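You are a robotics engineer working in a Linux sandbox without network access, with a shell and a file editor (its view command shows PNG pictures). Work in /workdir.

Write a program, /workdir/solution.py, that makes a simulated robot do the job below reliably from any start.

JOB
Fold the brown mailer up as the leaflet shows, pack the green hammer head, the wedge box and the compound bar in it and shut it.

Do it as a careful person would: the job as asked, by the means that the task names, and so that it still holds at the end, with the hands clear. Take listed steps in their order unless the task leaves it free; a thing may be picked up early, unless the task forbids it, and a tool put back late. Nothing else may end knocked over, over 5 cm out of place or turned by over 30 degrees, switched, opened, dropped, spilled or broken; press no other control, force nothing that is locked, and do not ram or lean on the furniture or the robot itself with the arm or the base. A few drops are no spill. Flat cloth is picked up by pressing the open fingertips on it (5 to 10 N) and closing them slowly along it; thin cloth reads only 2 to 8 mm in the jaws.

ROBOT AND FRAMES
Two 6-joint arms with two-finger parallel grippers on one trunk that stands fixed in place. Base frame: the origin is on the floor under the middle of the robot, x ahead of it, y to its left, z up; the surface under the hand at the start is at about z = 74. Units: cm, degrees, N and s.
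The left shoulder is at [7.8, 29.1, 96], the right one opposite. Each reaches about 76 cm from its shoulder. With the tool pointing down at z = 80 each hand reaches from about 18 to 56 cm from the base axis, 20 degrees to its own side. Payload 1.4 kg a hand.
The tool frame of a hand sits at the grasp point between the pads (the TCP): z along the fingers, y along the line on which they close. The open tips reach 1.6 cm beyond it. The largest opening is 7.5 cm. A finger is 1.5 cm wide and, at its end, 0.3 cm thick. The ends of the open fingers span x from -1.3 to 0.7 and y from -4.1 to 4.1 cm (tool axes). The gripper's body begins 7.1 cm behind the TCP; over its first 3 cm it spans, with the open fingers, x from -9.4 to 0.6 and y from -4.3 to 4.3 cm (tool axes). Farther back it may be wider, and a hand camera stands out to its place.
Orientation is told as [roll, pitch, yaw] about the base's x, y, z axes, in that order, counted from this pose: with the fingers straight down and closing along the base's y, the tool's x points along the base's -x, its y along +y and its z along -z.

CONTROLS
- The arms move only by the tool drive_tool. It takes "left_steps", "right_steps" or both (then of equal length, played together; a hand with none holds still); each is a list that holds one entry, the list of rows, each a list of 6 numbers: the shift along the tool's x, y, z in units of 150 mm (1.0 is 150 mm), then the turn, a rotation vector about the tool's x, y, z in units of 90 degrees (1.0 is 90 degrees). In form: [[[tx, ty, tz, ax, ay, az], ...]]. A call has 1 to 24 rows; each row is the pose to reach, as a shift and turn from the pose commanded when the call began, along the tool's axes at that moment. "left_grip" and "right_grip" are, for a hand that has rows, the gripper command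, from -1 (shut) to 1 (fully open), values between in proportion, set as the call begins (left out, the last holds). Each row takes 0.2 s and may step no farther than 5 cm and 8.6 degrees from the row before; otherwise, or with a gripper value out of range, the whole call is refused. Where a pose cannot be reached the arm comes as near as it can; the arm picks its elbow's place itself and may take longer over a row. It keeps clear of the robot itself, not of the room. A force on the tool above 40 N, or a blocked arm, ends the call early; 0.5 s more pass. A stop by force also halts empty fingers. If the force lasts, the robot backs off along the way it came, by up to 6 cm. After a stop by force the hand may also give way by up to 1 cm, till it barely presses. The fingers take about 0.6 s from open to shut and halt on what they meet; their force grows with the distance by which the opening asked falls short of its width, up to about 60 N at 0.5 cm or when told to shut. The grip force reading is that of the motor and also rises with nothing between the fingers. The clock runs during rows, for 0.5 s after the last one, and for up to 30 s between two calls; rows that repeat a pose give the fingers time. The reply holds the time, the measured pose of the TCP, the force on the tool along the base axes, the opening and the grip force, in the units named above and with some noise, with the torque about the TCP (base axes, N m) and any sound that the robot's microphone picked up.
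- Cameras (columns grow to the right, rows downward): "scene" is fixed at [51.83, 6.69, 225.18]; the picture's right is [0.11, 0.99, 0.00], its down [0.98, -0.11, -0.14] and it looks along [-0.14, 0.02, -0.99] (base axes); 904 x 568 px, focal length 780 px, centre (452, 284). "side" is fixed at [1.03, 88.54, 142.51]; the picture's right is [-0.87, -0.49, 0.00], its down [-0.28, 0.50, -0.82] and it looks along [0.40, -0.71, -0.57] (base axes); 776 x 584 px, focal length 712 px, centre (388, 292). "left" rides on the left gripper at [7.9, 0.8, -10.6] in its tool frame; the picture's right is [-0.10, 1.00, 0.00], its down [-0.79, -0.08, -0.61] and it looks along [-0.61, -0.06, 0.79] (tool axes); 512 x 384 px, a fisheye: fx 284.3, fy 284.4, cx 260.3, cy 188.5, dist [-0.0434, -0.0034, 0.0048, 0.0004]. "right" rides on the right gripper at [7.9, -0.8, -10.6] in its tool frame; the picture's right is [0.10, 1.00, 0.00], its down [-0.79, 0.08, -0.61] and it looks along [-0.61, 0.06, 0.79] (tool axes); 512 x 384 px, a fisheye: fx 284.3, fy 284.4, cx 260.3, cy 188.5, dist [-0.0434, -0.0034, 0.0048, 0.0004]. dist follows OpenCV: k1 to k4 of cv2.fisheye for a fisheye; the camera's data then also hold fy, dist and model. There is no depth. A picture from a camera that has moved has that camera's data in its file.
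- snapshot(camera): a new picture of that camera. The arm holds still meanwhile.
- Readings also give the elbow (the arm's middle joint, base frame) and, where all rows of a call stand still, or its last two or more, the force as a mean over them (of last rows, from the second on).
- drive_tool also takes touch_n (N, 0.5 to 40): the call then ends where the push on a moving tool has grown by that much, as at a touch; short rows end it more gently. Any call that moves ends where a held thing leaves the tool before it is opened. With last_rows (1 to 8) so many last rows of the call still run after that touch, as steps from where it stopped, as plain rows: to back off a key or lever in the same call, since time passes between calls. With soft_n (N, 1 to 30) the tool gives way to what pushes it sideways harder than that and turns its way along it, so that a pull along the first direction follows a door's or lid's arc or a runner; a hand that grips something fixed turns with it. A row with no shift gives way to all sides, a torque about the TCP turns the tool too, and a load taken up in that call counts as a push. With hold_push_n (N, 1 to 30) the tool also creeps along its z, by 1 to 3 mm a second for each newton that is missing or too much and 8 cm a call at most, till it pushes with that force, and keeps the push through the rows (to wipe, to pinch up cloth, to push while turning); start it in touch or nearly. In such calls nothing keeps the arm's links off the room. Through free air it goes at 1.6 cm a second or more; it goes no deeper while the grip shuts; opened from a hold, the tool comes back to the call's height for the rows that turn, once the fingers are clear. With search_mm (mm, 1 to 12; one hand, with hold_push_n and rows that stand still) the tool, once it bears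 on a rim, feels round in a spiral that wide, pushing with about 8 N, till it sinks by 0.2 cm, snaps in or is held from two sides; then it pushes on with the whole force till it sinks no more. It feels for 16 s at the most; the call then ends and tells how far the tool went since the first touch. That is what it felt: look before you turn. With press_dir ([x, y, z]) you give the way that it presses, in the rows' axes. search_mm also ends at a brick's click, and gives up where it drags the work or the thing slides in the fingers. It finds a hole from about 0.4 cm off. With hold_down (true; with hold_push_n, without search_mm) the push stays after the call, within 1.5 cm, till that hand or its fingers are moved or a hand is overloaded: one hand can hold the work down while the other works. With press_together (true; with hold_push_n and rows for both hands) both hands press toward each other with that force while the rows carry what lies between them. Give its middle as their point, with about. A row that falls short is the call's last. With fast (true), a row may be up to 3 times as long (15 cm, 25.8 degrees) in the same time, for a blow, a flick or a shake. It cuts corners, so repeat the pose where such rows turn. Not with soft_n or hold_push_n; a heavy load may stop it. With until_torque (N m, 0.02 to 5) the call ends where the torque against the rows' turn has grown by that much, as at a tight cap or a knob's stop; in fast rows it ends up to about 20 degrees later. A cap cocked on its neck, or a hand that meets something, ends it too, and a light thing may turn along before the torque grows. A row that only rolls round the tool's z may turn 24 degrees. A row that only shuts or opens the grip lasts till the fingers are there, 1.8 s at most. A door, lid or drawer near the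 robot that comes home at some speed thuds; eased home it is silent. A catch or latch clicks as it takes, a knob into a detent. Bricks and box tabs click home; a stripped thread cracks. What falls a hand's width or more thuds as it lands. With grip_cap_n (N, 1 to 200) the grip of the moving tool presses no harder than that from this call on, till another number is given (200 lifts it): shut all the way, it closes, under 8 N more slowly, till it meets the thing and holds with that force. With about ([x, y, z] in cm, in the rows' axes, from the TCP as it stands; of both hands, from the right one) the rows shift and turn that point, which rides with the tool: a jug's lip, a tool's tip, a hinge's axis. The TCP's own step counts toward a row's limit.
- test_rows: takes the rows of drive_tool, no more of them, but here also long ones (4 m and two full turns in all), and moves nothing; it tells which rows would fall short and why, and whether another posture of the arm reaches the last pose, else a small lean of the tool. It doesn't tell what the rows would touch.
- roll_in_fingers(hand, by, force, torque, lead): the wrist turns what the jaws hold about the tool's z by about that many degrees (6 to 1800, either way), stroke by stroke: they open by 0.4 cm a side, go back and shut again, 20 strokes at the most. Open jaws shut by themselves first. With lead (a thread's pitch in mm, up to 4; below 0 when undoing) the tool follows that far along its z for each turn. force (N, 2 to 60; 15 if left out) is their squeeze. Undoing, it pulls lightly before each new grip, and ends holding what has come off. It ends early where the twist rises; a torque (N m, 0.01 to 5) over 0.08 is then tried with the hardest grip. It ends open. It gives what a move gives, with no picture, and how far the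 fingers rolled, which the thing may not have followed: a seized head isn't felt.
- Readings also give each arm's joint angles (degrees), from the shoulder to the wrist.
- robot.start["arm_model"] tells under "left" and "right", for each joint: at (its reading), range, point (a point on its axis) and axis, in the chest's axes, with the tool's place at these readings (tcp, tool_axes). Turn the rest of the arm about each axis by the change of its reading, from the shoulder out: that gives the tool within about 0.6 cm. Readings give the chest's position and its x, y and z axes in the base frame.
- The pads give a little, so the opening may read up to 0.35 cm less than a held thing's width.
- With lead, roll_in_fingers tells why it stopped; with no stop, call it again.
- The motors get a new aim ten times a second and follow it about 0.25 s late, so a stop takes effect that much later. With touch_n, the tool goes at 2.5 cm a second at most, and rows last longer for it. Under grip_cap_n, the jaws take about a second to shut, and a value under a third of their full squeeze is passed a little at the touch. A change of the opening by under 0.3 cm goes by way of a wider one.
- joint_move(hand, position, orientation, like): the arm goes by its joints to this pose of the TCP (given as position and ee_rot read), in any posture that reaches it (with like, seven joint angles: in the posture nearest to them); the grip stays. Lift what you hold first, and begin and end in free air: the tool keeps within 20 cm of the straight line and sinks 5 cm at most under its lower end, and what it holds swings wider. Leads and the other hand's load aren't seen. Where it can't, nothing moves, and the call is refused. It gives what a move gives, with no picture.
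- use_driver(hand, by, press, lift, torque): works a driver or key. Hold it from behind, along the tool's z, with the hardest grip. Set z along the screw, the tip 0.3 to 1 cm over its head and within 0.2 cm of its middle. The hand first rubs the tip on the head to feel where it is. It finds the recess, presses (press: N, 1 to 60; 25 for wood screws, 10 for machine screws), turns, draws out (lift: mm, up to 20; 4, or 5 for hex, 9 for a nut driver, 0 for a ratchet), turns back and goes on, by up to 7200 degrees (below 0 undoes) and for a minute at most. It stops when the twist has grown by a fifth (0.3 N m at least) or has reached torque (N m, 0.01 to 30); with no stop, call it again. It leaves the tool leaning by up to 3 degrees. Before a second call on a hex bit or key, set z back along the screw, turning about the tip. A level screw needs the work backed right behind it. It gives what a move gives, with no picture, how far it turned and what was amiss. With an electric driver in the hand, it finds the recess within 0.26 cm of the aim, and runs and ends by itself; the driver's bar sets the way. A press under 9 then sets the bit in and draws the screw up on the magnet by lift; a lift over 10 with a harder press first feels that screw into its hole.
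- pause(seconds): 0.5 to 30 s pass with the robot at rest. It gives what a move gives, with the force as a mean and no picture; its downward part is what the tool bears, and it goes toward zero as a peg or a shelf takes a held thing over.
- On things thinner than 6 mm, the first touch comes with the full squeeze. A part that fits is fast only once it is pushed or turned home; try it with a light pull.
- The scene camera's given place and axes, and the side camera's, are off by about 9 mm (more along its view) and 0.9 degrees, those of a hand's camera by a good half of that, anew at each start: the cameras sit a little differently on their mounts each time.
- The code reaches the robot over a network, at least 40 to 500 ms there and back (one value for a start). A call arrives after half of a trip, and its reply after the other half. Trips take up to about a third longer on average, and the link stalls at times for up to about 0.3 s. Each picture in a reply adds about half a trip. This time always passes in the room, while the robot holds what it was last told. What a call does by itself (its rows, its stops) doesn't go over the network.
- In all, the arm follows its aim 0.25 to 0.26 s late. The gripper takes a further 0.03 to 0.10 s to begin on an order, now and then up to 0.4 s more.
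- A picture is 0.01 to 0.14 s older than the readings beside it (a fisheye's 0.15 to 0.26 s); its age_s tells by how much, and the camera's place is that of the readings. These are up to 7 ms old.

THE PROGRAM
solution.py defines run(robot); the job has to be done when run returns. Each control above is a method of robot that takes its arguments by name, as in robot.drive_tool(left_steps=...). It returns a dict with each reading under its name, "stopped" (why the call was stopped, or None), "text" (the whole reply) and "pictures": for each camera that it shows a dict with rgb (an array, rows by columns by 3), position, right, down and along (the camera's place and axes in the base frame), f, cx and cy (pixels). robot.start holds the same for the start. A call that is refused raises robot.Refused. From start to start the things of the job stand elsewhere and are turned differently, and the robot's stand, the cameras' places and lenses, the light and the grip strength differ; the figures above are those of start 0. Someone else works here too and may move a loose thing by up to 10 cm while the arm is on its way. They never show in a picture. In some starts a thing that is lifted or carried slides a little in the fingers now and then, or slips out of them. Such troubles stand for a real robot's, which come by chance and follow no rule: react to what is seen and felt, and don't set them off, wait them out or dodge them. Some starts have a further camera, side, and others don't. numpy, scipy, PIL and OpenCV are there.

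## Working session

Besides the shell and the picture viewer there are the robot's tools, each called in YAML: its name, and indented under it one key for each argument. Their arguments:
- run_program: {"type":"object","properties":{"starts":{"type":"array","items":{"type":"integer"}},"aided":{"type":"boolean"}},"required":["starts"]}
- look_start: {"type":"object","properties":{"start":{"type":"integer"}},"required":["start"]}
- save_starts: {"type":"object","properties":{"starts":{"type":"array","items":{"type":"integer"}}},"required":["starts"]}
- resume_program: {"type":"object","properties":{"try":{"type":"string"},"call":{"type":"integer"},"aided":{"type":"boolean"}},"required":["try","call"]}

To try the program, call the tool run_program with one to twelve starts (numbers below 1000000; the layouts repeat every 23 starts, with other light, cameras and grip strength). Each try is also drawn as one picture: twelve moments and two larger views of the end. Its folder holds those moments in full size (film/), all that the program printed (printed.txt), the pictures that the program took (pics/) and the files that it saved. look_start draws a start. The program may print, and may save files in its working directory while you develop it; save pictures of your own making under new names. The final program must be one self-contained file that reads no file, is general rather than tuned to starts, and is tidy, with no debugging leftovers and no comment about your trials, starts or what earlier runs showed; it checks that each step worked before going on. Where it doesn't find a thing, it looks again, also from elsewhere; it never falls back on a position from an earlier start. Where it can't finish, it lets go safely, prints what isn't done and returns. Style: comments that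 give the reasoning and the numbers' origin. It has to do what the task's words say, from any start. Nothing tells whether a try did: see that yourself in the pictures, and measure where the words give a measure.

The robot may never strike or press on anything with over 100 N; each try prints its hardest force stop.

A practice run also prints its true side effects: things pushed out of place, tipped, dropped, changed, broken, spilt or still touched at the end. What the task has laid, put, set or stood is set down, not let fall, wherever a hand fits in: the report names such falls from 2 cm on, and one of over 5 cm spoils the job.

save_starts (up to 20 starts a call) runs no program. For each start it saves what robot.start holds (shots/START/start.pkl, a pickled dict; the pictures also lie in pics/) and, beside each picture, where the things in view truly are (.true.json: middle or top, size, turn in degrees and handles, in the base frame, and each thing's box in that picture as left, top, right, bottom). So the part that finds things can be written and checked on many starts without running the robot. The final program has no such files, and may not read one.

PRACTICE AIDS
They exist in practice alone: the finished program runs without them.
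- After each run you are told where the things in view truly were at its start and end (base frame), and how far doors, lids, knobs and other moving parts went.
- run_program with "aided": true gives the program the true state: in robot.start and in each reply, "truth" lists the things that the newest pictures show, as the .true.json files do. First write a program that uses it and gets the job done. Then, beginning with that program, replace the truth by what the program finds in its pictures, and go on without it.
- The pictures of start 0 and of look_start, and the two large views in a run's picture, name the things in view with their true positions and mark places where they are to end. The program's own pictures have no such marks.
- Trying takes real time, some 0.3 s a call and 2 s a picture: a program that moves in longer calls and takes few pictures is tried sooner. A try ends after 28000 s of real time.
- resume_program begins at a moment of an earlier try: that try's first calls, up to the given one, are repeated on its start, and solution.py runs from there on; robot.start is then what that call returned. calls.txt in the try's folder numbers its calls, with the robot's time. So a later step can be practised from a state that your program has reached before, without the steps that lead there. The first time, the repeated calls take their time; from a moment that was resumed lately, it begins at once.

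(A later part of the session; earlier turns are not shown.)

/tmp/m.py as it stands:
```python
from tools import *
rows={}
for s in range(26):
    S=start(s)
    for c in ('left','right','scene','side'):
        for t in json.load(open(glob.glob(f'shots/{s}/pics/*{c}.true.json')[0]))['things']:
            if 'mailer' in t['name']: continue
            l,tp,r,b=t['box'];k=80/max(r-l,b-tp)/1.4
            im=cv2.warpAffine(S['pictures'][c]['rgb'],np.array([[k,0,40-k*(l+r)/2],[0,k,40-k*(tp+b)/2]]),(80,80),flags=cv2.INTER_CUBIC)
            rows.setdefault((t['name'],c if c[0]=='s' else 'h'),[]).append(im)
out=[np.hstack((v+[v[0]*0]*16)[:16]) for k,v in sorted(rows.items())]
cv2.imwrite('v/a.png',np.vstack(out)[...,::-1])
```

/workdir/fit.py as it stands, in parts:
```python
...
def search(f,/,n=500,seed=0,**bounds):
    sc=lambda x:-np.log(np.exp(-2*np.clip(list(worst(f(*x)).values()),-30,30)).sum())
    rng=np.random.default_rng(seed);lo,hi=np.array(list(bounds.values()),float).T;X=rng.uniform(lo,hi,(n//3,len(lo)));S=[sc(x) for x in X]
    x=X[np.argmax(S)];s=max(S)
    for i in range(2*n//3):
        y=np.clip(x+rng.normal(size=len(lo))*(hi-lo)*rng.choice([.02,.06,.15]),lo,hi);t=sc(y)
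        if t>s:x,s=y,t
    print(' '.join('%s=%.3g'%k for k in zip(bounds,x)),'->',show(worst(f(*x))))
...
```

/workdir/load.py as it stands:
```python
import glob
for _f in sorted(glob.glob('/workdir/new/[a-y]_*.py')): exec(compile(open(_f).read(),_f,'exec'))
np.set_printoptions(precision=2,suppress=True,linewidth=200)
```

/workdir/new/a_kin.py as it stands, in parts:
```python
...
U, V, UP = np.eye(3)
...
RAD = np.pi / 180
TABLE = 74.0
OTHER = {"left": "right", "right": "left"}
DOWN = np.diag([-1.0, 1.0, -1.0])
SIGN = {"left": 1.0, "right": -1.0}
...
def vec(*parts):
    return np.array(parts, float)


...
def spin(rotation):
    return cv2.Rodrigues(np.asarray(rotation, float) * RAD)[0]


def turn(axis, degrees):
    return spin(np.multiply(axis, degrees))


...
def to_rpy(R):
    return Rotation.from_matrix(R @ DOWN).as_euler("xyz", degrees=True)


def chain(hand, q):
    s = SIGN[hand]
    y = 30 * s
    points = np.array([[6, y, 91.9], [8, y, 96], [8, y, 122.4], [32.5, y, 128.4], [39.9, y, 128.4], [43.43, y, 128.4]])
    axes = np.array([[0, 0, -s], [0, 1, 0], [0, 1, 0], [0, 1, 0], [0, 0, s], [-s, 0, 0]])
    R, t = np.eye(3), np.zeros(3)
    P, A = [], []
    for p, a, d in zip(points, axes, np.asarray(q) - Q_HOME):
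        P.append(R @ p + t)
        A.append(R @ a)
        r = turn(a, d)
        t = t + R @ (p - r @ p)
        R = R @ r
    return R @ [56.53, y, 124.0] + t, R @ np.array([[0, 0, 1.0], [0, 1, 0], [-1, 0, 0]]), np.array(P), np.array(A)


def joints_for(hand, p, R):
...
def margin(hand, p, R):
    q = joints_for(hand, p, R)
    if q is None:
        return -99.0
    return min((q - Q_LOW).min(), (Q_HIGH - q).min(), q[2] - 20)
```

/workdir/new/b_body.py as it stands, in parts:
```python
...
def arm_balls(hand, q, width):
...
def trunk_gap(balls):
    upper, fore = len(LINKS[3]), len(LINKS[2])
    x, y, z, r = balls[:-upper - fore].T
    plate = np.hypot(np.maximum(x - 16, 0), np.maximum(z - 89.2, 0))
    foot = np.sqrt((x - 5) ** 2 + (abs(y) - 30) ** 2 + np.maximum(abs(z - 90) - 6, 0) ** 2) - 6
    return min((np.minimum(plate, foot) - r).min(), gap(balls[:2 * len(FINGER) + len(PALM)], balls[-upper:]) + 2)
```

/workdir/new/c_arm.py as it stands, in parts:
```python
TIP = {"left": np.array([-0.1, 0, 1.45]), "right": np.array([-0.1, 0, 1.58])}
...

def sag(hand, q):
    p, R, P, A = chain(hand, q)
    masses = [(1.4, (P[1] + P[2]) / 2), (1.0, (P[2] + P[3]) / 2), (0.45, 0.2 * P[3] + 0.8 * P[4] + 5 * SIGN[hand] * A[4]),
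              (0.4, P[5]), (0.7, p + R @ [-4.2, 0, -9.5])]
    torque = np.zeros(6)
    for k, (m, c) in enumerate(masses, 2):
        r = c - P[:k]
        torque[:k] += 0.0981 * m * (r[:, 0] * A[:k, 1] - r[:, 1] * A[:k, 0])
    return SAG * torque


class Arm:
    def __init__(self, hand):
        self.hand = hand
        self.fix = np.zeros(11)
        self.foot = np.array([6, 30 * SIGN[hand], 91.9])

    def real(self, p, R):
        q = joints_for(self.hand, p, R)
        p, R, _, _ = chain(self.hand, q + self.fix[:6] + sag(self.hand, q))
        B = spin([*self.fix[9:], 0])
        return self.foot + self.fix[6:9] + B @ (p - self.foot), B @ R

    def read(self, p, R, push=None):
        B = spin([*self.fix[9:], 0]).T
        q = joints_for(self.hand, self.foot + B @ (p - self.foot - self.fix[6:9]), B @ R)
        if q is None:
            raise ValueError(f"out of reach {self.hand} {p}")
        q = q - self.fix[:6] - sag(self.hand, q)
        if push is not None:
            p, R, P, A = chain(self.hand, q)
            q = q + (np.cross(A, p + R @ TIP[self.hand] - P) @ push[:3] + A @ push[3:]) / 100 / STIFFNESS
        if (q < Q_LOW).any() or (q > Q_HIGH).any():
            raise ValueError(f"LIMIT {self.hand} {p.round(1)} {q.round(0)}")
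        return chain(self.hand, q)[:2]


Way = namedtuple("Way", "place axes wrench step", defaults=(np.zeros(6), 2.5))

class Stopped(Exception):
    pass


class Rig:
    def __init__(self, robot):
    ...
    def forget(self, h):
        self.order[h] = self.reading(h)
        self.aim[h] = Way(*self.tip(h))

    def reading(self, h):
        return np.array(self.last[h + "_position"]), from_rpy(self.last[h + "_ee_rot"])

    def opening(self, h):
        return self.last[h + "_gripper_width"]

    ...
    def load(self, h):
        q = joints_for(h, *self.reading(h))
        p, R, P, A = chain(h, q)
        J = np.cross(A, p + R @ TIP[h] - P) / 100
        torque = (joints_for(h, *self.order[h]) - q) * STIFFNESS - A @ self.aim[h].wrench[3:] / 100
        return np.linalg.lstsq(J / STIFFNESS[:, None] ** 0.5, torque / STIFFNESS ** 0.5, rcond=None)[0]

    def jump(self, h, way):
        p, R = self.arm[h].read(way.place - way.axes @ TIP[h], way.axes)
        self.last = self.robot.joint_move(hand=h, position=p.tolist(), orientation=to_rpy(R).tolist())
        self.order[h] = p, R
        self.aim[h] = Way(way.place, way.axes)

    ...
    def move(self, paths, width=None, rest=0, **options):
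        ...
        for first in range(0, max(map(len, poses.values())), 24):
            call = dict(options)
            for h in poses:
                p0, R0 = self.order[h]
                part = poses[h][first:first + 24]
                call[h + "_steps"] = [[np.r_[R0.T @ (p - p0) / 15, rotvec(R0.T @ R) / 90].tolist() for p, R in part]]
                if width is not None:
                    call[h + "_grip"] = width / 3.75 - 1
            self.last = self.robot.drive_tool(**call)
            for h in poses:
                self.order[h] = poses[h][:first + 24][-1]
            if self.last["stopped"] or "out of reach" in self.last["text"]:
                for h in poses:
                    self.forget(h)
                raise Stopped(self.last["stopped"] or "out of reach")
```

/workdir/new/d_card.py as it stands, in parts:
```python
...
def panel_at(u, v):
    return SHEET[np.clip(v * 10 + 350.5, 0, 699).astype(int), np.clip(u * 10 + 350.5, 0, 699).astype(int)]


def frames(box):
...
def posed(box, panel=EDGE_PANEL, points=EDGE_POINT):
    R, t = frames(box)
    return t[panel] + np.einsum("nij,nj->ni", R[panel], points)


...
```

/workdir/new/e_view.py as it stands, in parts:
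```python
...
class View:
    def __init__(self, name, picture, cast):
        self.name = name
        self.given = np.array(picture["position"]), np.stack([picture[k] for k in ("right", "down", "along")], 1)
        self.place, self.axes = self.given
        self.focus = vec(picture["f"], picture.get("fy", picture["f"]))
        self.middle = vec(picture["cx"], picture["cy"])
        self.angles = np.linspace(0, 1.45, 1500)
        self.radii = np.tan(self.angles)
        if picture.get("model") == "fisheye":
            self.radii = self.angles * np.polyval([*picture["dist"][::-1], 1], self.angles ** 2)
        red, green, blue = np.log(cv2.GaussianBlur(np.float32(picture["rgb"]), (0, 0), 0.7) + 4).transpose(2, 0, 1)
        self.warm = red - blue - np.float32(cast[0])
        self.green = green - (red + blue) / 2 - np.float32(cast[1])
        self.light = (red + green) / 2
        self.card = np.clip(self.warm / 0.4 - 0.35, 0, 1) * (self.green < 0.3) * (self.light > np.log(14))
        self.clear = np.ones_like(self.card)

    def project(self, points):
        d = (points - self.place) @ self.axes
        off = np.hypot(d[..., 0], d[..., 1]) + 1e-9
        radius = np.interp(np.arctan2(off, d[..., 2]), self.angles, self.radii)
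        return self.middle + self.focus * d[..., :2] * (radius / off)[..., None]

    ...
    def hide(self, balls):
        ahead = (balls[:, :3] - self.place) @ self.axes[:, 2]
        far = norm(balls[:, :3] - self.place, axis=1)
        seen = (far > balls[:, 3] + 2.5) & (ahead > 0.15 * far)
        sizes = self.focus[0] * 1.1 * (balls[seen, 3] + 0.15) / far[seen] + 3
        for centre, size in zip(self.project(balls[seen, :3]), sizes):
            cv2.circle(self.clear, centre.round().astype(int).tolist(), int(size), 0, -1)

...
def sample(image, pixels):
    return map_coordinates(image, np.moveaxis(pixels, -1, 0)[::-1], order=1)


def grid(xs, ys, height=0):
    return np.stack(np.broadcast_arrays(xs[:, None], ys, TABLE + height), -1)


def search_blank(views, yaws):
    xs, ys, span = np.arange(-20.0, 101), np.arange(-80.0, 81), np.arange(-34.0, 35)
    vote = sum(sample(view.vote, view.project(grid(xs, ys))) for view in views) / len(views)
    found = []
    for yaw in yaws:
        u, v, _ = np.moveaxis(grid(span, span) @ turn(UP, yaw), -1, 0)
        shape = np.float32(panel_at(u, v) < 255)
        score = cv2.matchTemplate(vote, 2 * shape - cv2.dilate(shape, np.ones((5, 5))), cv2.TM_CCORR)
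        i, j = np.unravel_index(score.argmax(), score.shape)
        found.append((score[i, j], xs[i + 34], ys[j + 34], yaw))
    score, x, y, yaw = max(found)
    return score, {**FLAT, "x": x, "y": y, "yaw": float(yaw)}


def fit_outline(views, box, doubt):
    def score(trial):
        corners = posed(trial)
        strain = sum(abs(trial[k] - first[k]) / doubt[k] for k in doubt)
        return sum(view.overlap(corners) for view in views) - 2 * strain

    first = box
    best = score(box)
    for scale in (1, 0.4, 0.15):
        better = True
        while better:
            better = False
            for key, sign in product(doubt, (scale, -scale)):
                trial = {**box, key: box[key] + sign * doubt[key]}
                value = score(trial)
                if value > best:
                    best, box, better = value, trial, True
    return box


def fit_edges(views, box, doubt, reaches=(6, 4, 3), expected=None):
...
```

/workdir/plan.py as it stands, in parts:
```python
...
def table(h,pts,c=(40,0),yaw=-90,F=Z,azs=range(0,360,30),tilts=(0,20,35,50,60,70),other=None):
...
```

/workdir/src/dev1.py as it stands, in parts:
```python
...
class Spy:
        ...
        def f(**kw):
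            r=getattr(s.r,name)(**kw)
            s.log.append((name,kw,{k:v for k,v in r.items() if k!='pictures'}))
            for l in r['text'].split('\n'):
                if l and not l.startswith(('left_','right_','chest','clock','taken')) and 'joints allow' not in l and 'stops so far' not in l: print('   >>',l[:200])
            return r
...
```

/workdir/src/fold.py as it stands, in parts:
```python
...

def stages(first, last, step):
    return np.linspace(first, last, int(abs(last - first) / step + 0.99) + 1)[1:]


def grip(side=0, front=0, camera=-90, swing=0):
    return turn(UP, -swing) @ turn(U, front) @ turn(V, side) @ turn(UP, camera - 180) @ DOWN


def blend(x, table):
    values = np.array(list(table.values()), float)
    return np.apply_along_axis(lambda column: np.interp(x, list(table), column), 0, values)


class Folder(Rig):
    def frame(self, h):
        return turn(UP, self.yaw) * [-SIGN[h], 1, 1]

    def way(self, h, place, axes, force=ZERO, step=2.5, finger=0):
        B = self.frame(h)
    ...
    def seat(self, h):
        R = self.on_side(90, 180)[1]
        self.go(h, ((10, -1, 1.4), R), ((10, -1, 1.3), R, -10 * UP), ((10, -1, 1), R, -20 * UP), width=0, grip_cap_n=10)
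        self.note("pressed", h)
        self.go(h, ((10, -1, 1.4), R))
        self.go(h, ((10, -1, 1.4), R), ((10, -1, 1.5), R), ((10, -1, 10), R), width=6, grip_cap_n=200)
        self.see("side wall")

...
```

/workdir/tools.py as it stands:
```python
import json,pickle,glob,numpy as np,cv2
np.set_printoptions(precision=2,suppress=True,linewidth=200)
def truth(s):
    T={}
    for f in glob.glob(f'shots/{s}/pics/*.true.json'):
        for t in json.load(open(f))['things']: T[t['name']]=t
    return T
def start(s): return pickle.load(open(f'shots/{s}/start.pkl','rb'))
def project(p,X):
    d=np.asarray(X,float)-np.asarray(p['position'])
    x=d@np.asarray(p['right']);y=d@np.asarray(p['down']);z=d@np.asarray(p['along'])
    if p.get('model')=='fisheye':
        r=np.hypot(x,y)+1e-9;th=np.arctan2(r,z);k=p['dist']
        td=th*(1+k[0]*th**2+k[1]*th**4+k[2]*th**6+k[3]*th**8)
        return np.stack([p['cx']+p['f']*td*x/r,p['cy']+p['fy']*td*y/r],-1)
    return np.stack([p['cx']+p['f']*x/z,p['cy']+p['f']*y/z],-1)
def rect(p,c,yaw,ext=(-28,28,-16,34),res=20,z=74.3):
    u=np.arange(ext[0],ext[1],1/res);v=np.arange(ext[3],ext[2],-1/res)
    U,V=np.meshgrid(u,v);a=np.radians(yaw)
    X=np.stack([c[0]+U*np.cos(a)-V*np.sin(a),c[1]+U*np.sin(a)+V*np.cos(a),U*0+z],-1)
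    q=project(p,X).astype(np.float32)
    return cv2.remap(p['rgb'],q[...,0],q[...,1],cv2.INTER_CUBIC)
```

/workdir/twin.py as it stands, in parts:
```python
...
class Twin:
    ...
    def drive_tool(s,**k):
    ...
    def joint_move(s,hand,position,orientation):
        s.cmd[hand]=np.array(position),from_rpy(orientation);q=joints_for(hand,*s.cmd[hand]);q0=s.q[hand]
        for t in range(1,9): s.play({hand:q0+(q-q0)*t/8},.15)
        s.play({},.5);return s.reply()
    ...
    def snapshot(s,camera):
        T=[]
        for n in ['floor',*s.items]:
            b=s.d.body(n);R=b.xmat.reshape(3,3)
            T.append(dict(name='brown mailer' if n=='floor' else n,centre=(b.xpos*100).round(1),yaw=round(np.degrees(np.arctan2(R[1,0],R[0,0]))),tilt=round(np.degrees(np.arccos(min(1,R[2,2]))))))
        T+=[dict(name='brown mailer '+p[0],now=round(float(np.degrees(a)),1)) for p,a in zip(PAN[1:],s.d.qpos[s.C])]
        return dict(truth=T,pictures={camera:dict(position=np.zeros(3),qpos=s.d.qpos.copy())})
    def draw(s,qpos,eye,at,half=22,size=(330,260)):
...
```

View /workdir/v/a.png

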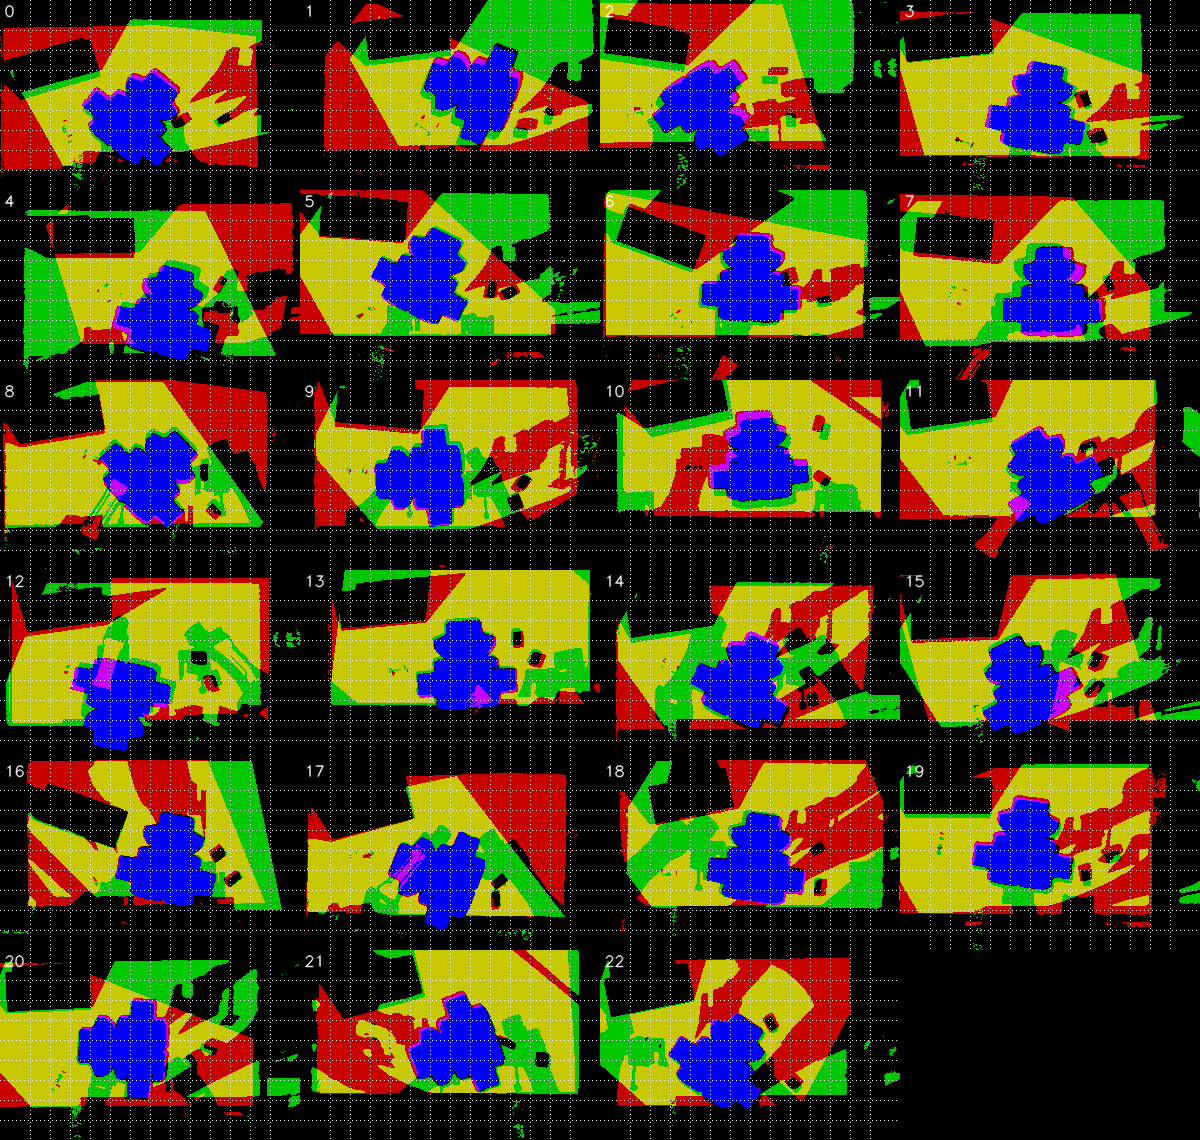

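```bash
cd /workdir; sed -i "s/if 'mailer' in t\['name'\]: continue/if 'mailer' in t['name'] or 'box' not in t: continue/" /tmp/m.py; python3 - < /tmp/m.py
```

```text
(no output)
```

View /workdir/v/a.png

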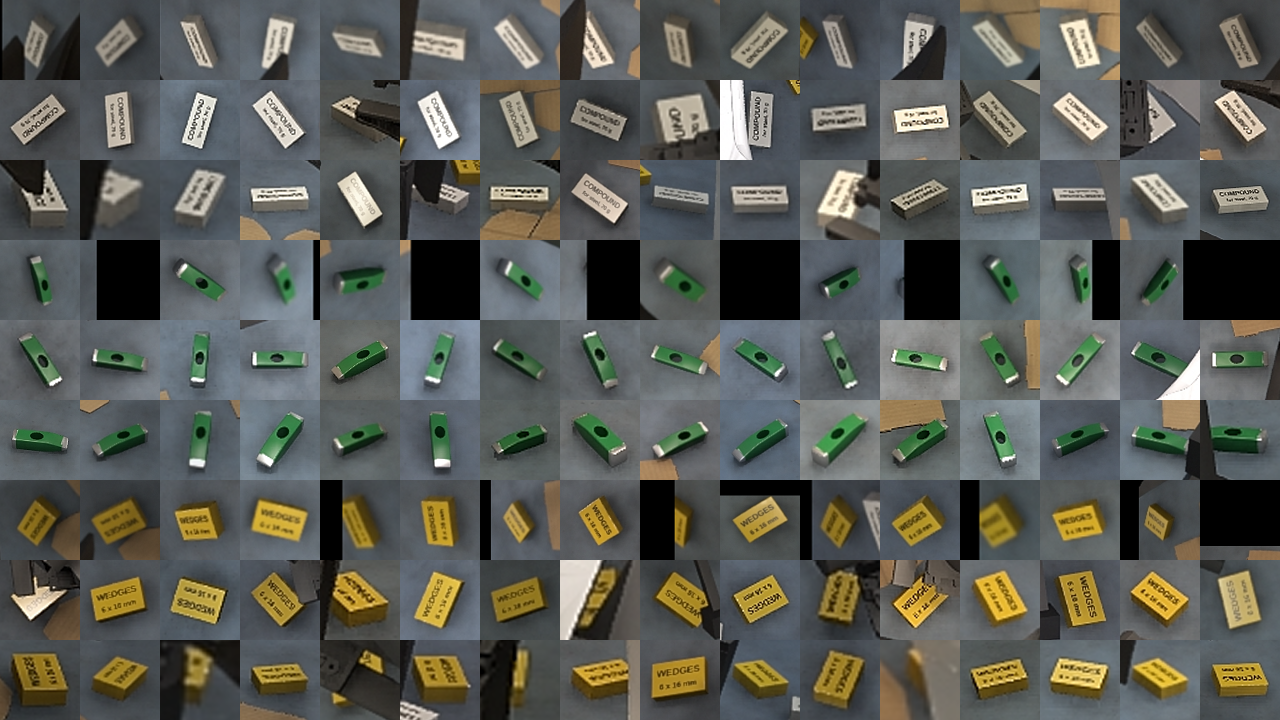

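```bash
cd /workdir; python3 - <<'E'
import re
s=open('new/e_view.py').read()
a=s.index('def search_blank');b=s.index('def fit_outline')
s=s[:a]+'''def search(vote, xs, ys, shape, radius, rim, yaws):
    step = xs[1] - xs[0]
    span, border = np.arange(-int(radius / step), int(radius / step) + 1) * step, 2 * round(rim / step) + 1
    found = []
    for yaw in yaws:
        u, v, _ = np.moveaxis(grid(span, span) @ turn(UP, yaw), -1, 0)
        inside = np.float32(shape(u, v))
        pattern = (2 * inside - cv2.dilate(inside, np.ones((border, border)))) / inside.sum()
        score = cv2.filter2D(np.float32(vote), -1, pattern, borderType=cv2.BORDER_CONSTANT)
        i, j = np.unravel_index(score.argmax(), score.shape)
        found.append((score[i, j], xs[i], ys[j], float(yaw)))
    return max(found)


def search_blank(views, yaws):
    xs, ys = np.arange(-5.0, 95), np.arange(-75.0, 76)
    vote = sum(sample(view.vote, view.project(grid(xs, ys))) for view in views) / len(views)
    score, x, y, yaw = search(vote, xs, ys, lambda u, v: panel_at(u, v) < 255, 34, 2, yaws)
    return score, {**FLAT, "x": x, "y": y, "yaw": yaw}


def search_thing(views, thing, xs, ys):
    def shape(u, v):
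        return np.clip(np.minimum(thing.length / 2 - abs(u), thing.width / 2 - abs(v)) / 0.6 + 0.5, 0, 1)

    votes, seen = 0, 0.1
    for view in views:
        pixels = view.project(grid(xs, ys, 0.7 * thing.height))
        warm, green, light, clear = (sample(image, pixels) for image in (view.warm, view.green, view.light, view.clear))
        blur = 4 / (xs[1] - xs[0])
        bright = light - cv2.GaussianBlur(light * clear, (0, 0), blur) / (cv2.GaussianBlur(clear, (0, 0), blur) + 1e-6)
        votes, seen = votes + clear * thing.tint(warm, green, bright), seen + clear
    return search(cv2.GaussianBlur(votes / seen, (0, 0), 1), xs, ys, shape, 6, 1, range(0, 180, 3))


'''+s[b:]
open('new/e_view.py','w').write(s)
s=open('new/c_arm.py').read()
s=s.replace('''            raise ValueError(f"out of reach {self.hand} {p}")''','''            raise Trouble(f"the {self.hand} hand does not reach {p.round(1)}")''')
s=s.replace('''            raise ValueError(f"LIMIT {self.hand} {p.round(1)} {q.round(0)}")''','''            raise Trouble(f"the {self.hand} arm's joints do not go to {q.round(0)}")''')
s=s.replace('''class Stopped(Exception):
    pass


''','').replace('class Arm:','''class Trouble(Exception):
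    pass


class Arm:''').replace('raise Stopped','raise Trouble')
s=s.replace('''        self.last = self.robot.joint_move(hand=h, position=p.tolist(), orientation=to_rpy(R).tolist())
        self.order[h] = p, R
''','''        self.call([h], self.robot.joint_move, hand=h, position=p.tolist(), orientation=to_rpy(R).tolist())
        self.order[h] = p, R
''')
s=s.replace('''    def jump(self''','''    def balls(self, h):
        return posture(h, *self.tip(h), self.opening(h))

    def call(self, hands, control, **arguments):
        try:
            self.last = control(**arguments)
            reason = self.last["stopped"] or ("out of reach" in self.last["text"] and "a pose was out of reach")
        except self.robot.Refused as refusal:
            reason = str(refusal)
        if reason:
            for h in hands:
                self.forget(h)
            raise Trouble(reason)

    def jump(self''')
s=s[:s.index('            self.last = self.robot.drive_tool(**call)')]+'''            self.call(poses, self.robot.drive_tool, **call)
            for h in poses:
                self.order[h] = poses[h][:first + 24][-1]
'''
s=s.replace('''def sag(hand''','''def posture(hand, tip, R, width):
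    return arm_balls(hand, joints_for(hand, tip - R @ TIP[hand], R), width)


def leeway(hand, tip, R):
    spare = margin(hand, tip - R @ TIP[hand], R) / 4
    return spare if spare < 0 else min(spare, trunk_gap(posture(hand, tip, R, 4)))


def sag(hand''')
open('new/c_arm.py','w').write(s)
s=open('new/a_kin.py').read()
s=s.replace('''def chain(hand''','''def stages(first, last, step):
    return np.linspace(first, last, int(abs(last - first) / step + 0.99) + 1)[1:]


def blend(x, table):
    values = np.array(list(table.values()), float)
    return np.apply_along_axis(lambda column: np.interp(x, list(table), column), 0, values)


def grip(side=0, front=0, camera=-90, swing=0):
    return turn(UP, -swing) @ turn(U, front) @ turn(V, side) @ turn(UP, camera - 180) @ DOWN


def mirrored(hand, axes, yaw=-90):
    return turn(UP, yaw) * [-SIGN[hand], 1, 1] @ axes * [1, -SIGN[hand], 1]


def chain(hand''')
open('new/a_kin.py','w').write(s)
E
cat > new/f_eyes.py <<'E'


Sighting = namedtuple("Sighting", "view place axes placing")
LEANS = [(0, 0, -90), (0, 30, -90), (5, 25, -160), (32, 20, -150), (55, 0, -90), (25, -15, -45),
         (55, 0, 0), (30, 30, 0), (25, 5, 40), (0, 0, 0), (40, 10, -10)]
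ARM_DOUBT = vec(2, 2, 2, 2, 2, 2, 1, 1, 1, 1, 1)
POSE = dict(x=2, y=2, yaw=4)


class Eyes(Rig):
    def __init__(self, robot):
        super().__init__(robot)
        pictures = robot.start["pictures"]
        self.fixed = [name for name in pictures if name not in SIGN]
        self.mount = {name: np.zeros(6) for name in pictures}
        self.cast = dict.fromkeys(pictures, vec(-0.12, 0.01))
        self.seat = {}
        for h in SIGN:
            (p, R), (c, C) = self.reading(h), View(h, pictures[h], self.cast[h]).given
            self.seat[h] = R.T @ (c - p), R.T @ C
        self.sightings, self.placings = [], []
        self.box = dict(FLAT)

    def locate(self, view):
        c, C = view.given
        if view.name in SIGN:
            offset, axes = self.seat[view.name]
            p, R = self.arm[view.name].real(c - C @ axes.T @ offset, C @ axes.T)
            c, C = p + R @ offset, R @ axes
        view.place, view.axes = c + C @ self.mount[view.name][:3], C @ spin(self.mount[view.name][3:])

    def shoot(self, *cameras):
        views = [View(name, self.robot.snapshot(camera=name)["pictures"][name], self.cast[name]) for name in cameras]
        for view in views:
            self.locate(view)
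            view.hide(np.vstack([self.balls(h) for h in SIGN]))
        return views

    def park(self, *hands):
        for h in hands:
            way = Way(vec(31, 30 * SIGN[h], 96), mirrored(h, grip(33)))
            if norm(self.aim[h].place - way.place) > 0.1:
                self.jump(h, way)

    def balance(self, view, box):
        span = np.arange(-30.0, 31)
        spots = grid(span, span, -TABLE)[panel_at(span[:, None], span) < 255]
        pixels = view.project(posed(box, np.zeros(len(spots), int), spots))
        pixels = pixels[sample(view.card * view.clear, pixels) > 0.3]
        if len(pixels) > 300:
            self.cast[view.name] = view.cast + [np.median(sample(view.warm, pixels)) - 0.65, np.median(sample(view.green, pixels)) - 0.055]

    def sight(self, view):
        box = search_blank([view], self.box["yaw"] + np.arange(-9, 10, 3))[1]
        box = fit_edges([view], box, dict(x=3, y=3, z=2, roll=5, pitch=5, yaw=5), (16, 10, 6, 4, 3, 3) if view.name in SIGN else (6, 4, 3, 3))
        match = view.match(box, 3)
        found = match.point[(match.quality > 0.3) & (abs(match.offset) < 1.2)]
        if len(found) > 100 and np.linalg.eigvalsh(np.cov(found[:, :2].T))[0] > 36:
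            R, t = (part[0] for part in frames(box))
            self.sightings.append(Sighting(view, R.T @ (view.place - t), R.T @ view.axes, len(self.placings) - 1))
            self.balance(view, box)

    def adjust(self):
        def misfit(numbers):
            fixes, mounts, placings = np.split(numbers * scale, [22, 22 + 6 * len(self.mount)])
            for h, fix in zip(SIGN, fixes.reshape(2, 11)):
                self.arm[h].fix = fix
            self.mount, self.placings = dict(zip(self.mount, mounts.reshape(-1, 6))), list(placings.reshape(-1, 3))
            errors = [numbers[:-placings.size]]
            for view, place, axes, placing in self.sightings:
                self.locate(view)
                x, y, yaw = self.placings[placing]
                place, axes = vec(x, y, TABLE + CARD / 2) + turn(UP, yaw) @ place, turn(UP, yaw) @ axes
                lever = 14 * UP if view.name in SIGN else (vec(x, y, TABLE) - place) @ axes
                errors += [(place - view.place + (axes - view.axes) @ lever) / 0.08, cv2.Rodrigues(axes @ view.axes.T)[0].ravel() / RAD / 0.25]
            return np.concatenate(errors)

        scale = np.r_[ARM_DOUBT, ARM_DOUBT, np.repeat([0.5 if name in SIGN else 0.9 for name in self.mount], 6), np.ones(3 * len(self.placings))]
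        numbers = np.concatenate([*(arm.fix for arm in self.arm.values()), *self.mount.values(), *self.placings]) / scale
        for _ in range(3):
            error = misfit(numbers)
            J = np.stack([(misfit(numbers + nudge) - error) / 0.01 for nudge in 0.01 * np.eye(len(numbers))], 1)
            weight, priors = np.ones(len(error)), len(error) - 6 * len(self.sightings)
            for _ in range(12):
                change = -np.linalg.solve(J.T * weight @ J + 1e-6 * np.eye(len(numbers)), J.T * weight @ error)
                strays = ((error + J @ change)[priors:].reshape(-1, 6) ** 2).sum(1)
                weight[priors:] = np.repeat(1 / (1 + strays / 12), 6)
            numbers = numbers + change
        misfit(numbers)
        self.box.update(zip(POSE, self.placings[-1]))
        return strays

    def viewpoint(self, h, R):
        tips = np.array(list(product(range(24, 52, 3), SIGN[h] * np.arange(-9, 36, 3), (84, 89, 94))))
        rays = (posed(self.box)[::8] - tips[:, None]) @ R + TIP[h] - self.seat[h][0]
        forward, aside = (np.degrees(np.arctan2(-rays[..., k], rays[..., 2])) for k in (0, 1))
        worth = ((forward > 3) & (forward < 36 + abs(aside) / 2) & (abs(aside) < 48)).mean(1) - 0.012 * tips[:, 2] - 0.002 * abs(aside.mean(1))
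        other = self.balls(OTHER[h])
        for tip in tips[np.argsort(-worth)[:150]]:
            if leeway(h, tip, R) > 3:
                balls = posture(h, tip, R, self.opening(h))
                if gap(balls, other) > 4 and (balls[:, 0] + balls[:, 3]).max() < 52:
                    return Way(tip, R)

    def find_blank(self):
        self.park(*SIGN)
        views = self.shoot(*self.fixed, *SIGN)
        box = search_blank(views, range(-180, 180, 4))[1]
        self.box = fit_edges(views, box, POSE, (10, 6, 4, 3))
        return views

    def calibrate(self, leans):
        for _ in range(3):
            known = len(self.sightings)
            views = self.find_blank()
            self.placings.append([self.box[k] for k in POSE])
            for view in views:
                self.sight(view)
            for h in SIGN:
                for lean in leans:
                    if way := self.viewpoint(h, mirrored(h, grip(*lean))):
                        self.jump(h, way)
                        self.sight(*self.shoot(h))
                self.park(h)
            before, after = (fit_edges(some, self.box, POSE, (10, 6, 3)) for some in (views[:len(self.fixed)], self.shoot(*self.fixed)))
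            if max(abs(before[k] - after[k]) for k in POSE) > 0.4:
                del self.sightings[known:]
                continue
            good = [s.view.name for s, stray in zip(self.sightings, self.adjust()) if stray < 40]
            if min(map(good.count, SIGN)) >= 6:
                return
        raise Trouble("the hand cameras do not find the flat mailer")
E
sed -i 's/        self.name = name$/        self.name, self.cast = name, cast/' new/e_view.py
cat > /tmp/c.py <<'E'
from tools import *
import time
exec(open('load.py').read())
Z=pickle.load(open('cal4.pkl','rb'))
for s in (6,7,18):
    D=pickle.load(open(f'runs/004_start{s}/cal.pkl','rb'))
    class Rb: 
        start=start(s)
        def snapshot(r,camera): return r.s
    rb=Rb();e=Eyes(rb);rb.s=rb.start
    v=e.shoot('scene','side');e.box=fit_edges(v,search_blank(v,range(-180,180,4))[1],POSE);e.placings.append([e.box[k] for k in POSE])
    t0=time.time()
    for x in v: e.sight(x)
    n=0
    for tag,h,r,sn in D:
        if tag!='cal': continue
        e.last=r;rb.s=sn;e.sight(*e.shoot(h));n+=1
    t1=time.time();st=e.adjust();print(s,n,len(e.sightings),t1-t0,time.time()-t1,st.round(0),e.placings,truth(s)['brown mailer']['centre'],e.cast)
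    for h in SIGN:
        z=Z['runs/004_start%d'%s,h];f=np.r_[z[:6]*2,z[12:17]];f[1:5]+=(z[17:21]*[.2,.2,1,1]-[.04,.04,.3,.3])*[8,5,.4,0];f[3]+=.06
        a=Arm(h);a.fix=f;print(h,e.arm[h].fix,e.mount[h],'\n    ',f,z[6:12]/2)
        for l in LEANS[::3]:
            R=mirrored(h,grip(*l));p=vec(40,8*SIGN[h],78);print((e.arm[h].real(p,R)[0]-a.real(p,R)[0]),end='')
        print()
    print(e.mount['scene'],e.mount['side'])
    e.last=rb.start
    for h in SIGN: e.balls=lambda h:posture(h,vec(31,30*SIGN[h],96),mirrored(h,grip(33)),7.5);print([(w.place.tolist() if (w:=e.viewpoint(h,mirrored(h,grip(*l)))) else None) for l in LEANS])
E
python3 - < /tmp/c.py
```

```text
6 52 50 2.368805170059204 2.373023271560669 [  0.   0.  13.   2.   5.   0.   0.   3.   1.   5.   3.   1.   2.   2.   1.   3.   2.  12.   2.   2.   2.   3.   7.   1.   0.   1.   2.   1.   1.   1.   5.   1.   2.   4.   1.   3.   4.   4.   3.
   6.   1.   0.   2.   6.   1.   1.   4.   2.   1. 115.] [array([ 41.68,   0.32, -92.51])] [41.8, -0.3, 74.1] {'scene': array([-0.08,  0.03]), 'right': array([-0.06,  0.03]), 'left': array([-0.15,  0.03]), 'side': array([-0.03,  0.03])}
left [-0.    0.04 -0.1   1.44  0.7  -0.07  0.57  0.56 -0.35  0.15 -0.48] [-0.19 -0.31 -0.03 -0.19  0.06  0.1 ] 
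     [ 0.13  0.14  0.12  1.31  0.67 -0.02  0.83 -0.05 -0.27 -0.01 -0.76] [ 0.22 -0.16  0.2  -0.11 -0.12  0.02]
[-0.18  0.69 -0.16][-0.15  0.7  -0.18][-0.15  0.7  -0.17][-0.18  0.67 -0.15]
right [-0.48 -0.3  -0.06 -3.22 -3.11  2.05 -1.35 -0.09 -0.11 -0.35 -0.38] [ 0.44  0.09  0.29  0.11 -0.23 -0.14] 
     [-0.53  0.12  0.01 -3.54 -3.16  1.99 -1.27 -0.7   0.31 -0.36 -0.48] [-0.25  0.45  0.18  0.26  0.11  0.04]
[-0.08  0.66 -0.15][-0.04  0.66 -0.24][-0.06  0.65 -0.22][-0.09  0.66 -0.15]
[ 0.17  0.82  0.27 -0.12 -0.42 -0.49] [ 0.22  0.26  0.61 -0.06 -0.04 -0.21]
[[36.0, 0.0, 84.0], [27.0, 0.0, 89.0], [42.0, 0.0, 89.0], [24.0, 18.0, 89.0], [33.0, 33.0, 84.0], [33.0, 12.0, 94.0], [39.0, 21.0, 84.0], [39.0, 24.0, 89.0], [42.0, 12.0, 84.0], [42.0, 12.0, 89.0], [42.0, 27.0, 84.0]]
[[36.0, -15.0, 94.0], [27.0, 3.0, 89.0], [42.0, -0.0, 89.0], [27.0, -9.0, 84.0], [33.0, -33.0, 84.0], [33.0, -12.0, 94.0], [39.0, -21.0, 84.0], [36.0, -24.0, 89.0], [42.0, -12.0, 84.0], [42.0, -12.0, 89.0], [42.0, -27.0, 84.0]]
7 52 49 2.1017496585845947 2.349480152130127 [ 0.  0.  2.  1.  1.  1.  2.  2.  2.  2.  1.  1.  5.  0.  2.  3.  2.  0.  1.  1.  3.  3.  0.  2. 15.  0.  1.  3.  2.  5.  1.  3.  1.  5.  3.  5.  6.  0.  5.  1.  5.  7.  2.  1.  3.  8.  4.  7.  4.] [array([ 34.97,   0.84, -90.36])] [34.9, 0.9, 74.1] {'scene': array([-0.1, -0. ]), 'right': array([-0.04, -0.  ]), 'left': array([-0.09,  0.01]), 'side': array([-0.03,  0.  ])}
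left [-0.4  -0.14  0.21 -1.33 -2.04  2.1  -0.16  0.4  -0.33  0.37 -0.76] [-0.25  0.49 -0.25 -0.42 -0.06 -0.14] 
     [-0.77 -0.06 -0.16 -1.01 -2.05  2.06 -0.44  0.33 -0.26  0.38 -0.69] [-0.26 -0.24 -0.46  0.18 -0.34 -0.09]
[ 0.1  -0.12 -0.12][ 0.04 -0.11 -0.07][ 0.05 -0.11 -0.09][ 0.1  -0.1  -0.12]
right [-0.29 -0.24 -0.17  0.1   0.1  -2.53  0.06  0.21 -0.44 -0.15 -0.58] [-0.13 -0.24  0.81 -0.07 -0.1  -0.25] 
     [-0.01 -0.05 -0.3   0.06  0.04 -2.58  0.14  0.09 -0.21 -0.22 -0.57] [-0.34 -0.08  0.86  0.21 -0.05 -0.14]
[ 0.01 -0.06 -0.12][ 0.01 -0.06 -0.15][-0.   -0.06 -0.15][ 0.01 -0.07 -0.12]
[-0.27  0.01 -0.59 -0.16 -1.39  0.1 ] [-0.07 -0.1   0.22 -0.43 -0.35  0.12]
[[33.0, 0.0, 84.0], [24.0, 0.0, 89.0], [39.0, 3.0, 89.0], [27.0, 18.0, 84.0], [30.0, 33.0, 84.0], [33.0, 21.0, 89.0], [39.0, 21.0, 84.0], [33.0, 24.0, 89.0], [33.0, 15.0, 84.0], [39.0, 12.0, 89.0], [36.0, 27.0, 84.0]]
[[33.0, -0.0, 89.0], [24.0, 3.0, 89.0], [39.0, -3.0, 84.0], [24.0, -15.0, 89.0], [30.0, -33.0, 84.0], [33.0, -12.0, 94.0], [39.0, -21.0, 84.0], [39.0, -21.0, 89.0], [33.0, -15.0, 84.0], [39.0, -3.0, 89.0], [36.0, -24.0, 84.0]]
18 52 49 2.0844082832336426 2.3080244064331055 [ 0.  0. 10.  2.  1.  2.  1.  3.  5.  2.  2.  3.  3.  5.  3.  2.  4.  1.  1.  3.  2.  2.  0.  1.  2.  0.  2.  4.  1.  2.  2.  1.  2.  6.  1.  1.  0.  5.  3.  3.  1.  1.  7.  2.  3.  1.  2.  0.  1.] [array([ 37.35,  -3.42, -97.77])] [37.3, -3.6, 74.1] {'scene': array([-0.19, -0.  ]), 'right': array([-0.15,  0.01]), 'left': array([-0.11,  0.01]), 'side': array([-0.16,  0.01])}
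left [ 0.18  0.33  0.11 -0.44  0.91 -0.79  0.16  0.03 -0.44  0.09 -1.1 ] [ 0.37 -0.17  0.38 -0.24  0.16  0.09] 
     [ 0.24  0.08  0.1  -0.18  0.89 -0.79  0.23 -0.16 -0.52  0.13 -1.04] [-0.15  0.36  0.37 -0.19 -0.22 -0.03]
[ 0.    0.21 -0.06][-0.02  0.22  0.01][-0.01  0.22 -0.01][ 0.    0.21 -0.05]
right [-0.85 -0.37  0.66 -1.81 -3.15 -2.8  -0.19  0.14 -0.06 -0.47 -0.77] [ 0.27  0.38 -1.02 -0.01  0.04 -0.26] 
     [-0.96 -0.52  0.81 -2.1  -3.02 -2.89 -0.26  0.05  0.1  -0.58 -0.53] [ 0.34  0.23 -1.1   0.07 -0.02 -0.26]
[ 0.    0.18 -0.01][ 0.04  0.2  -0.04][ 0.02  0.19 -0.03][-0.    0.16 -0.03]
[ 0.61 -0.03 -0.13 -0.57  0.38  0.4 ] [ 0.07  0.18 -0.48  0.3  -0.14 -0.4 ]
[[33.0, 12.0, 94.0], [24.0, -6.0, 89.0], [39.0, 3.0, 84.0], [27.0, 6.0, 84.0], [30.0, 33.0, 84.0], [33.0, 9.0, 94.0], [39.0, 21.0, 84.0], [42.0, 21.0, 89.0], [33.0, 15.0, 84.0], [39.0, 9.0, 89.0], [39.0, 21.0, 84.0]]
[[33.0, -6.0, 89.0], [24.0, -6.0, 89.0], [36.0, -6.0, 89.0], [24.0, -21.0, 89.0], [33.0, -33.0, 84.0], [33.0, -21.0, 89.0], [39.0, -21.0, 84.0], [33.0, -27.0, 89.0], [42.0, -12.0, 84.0], [39.0, -15.0, 94.0], [39.0, -30.0, 84.0]]
```

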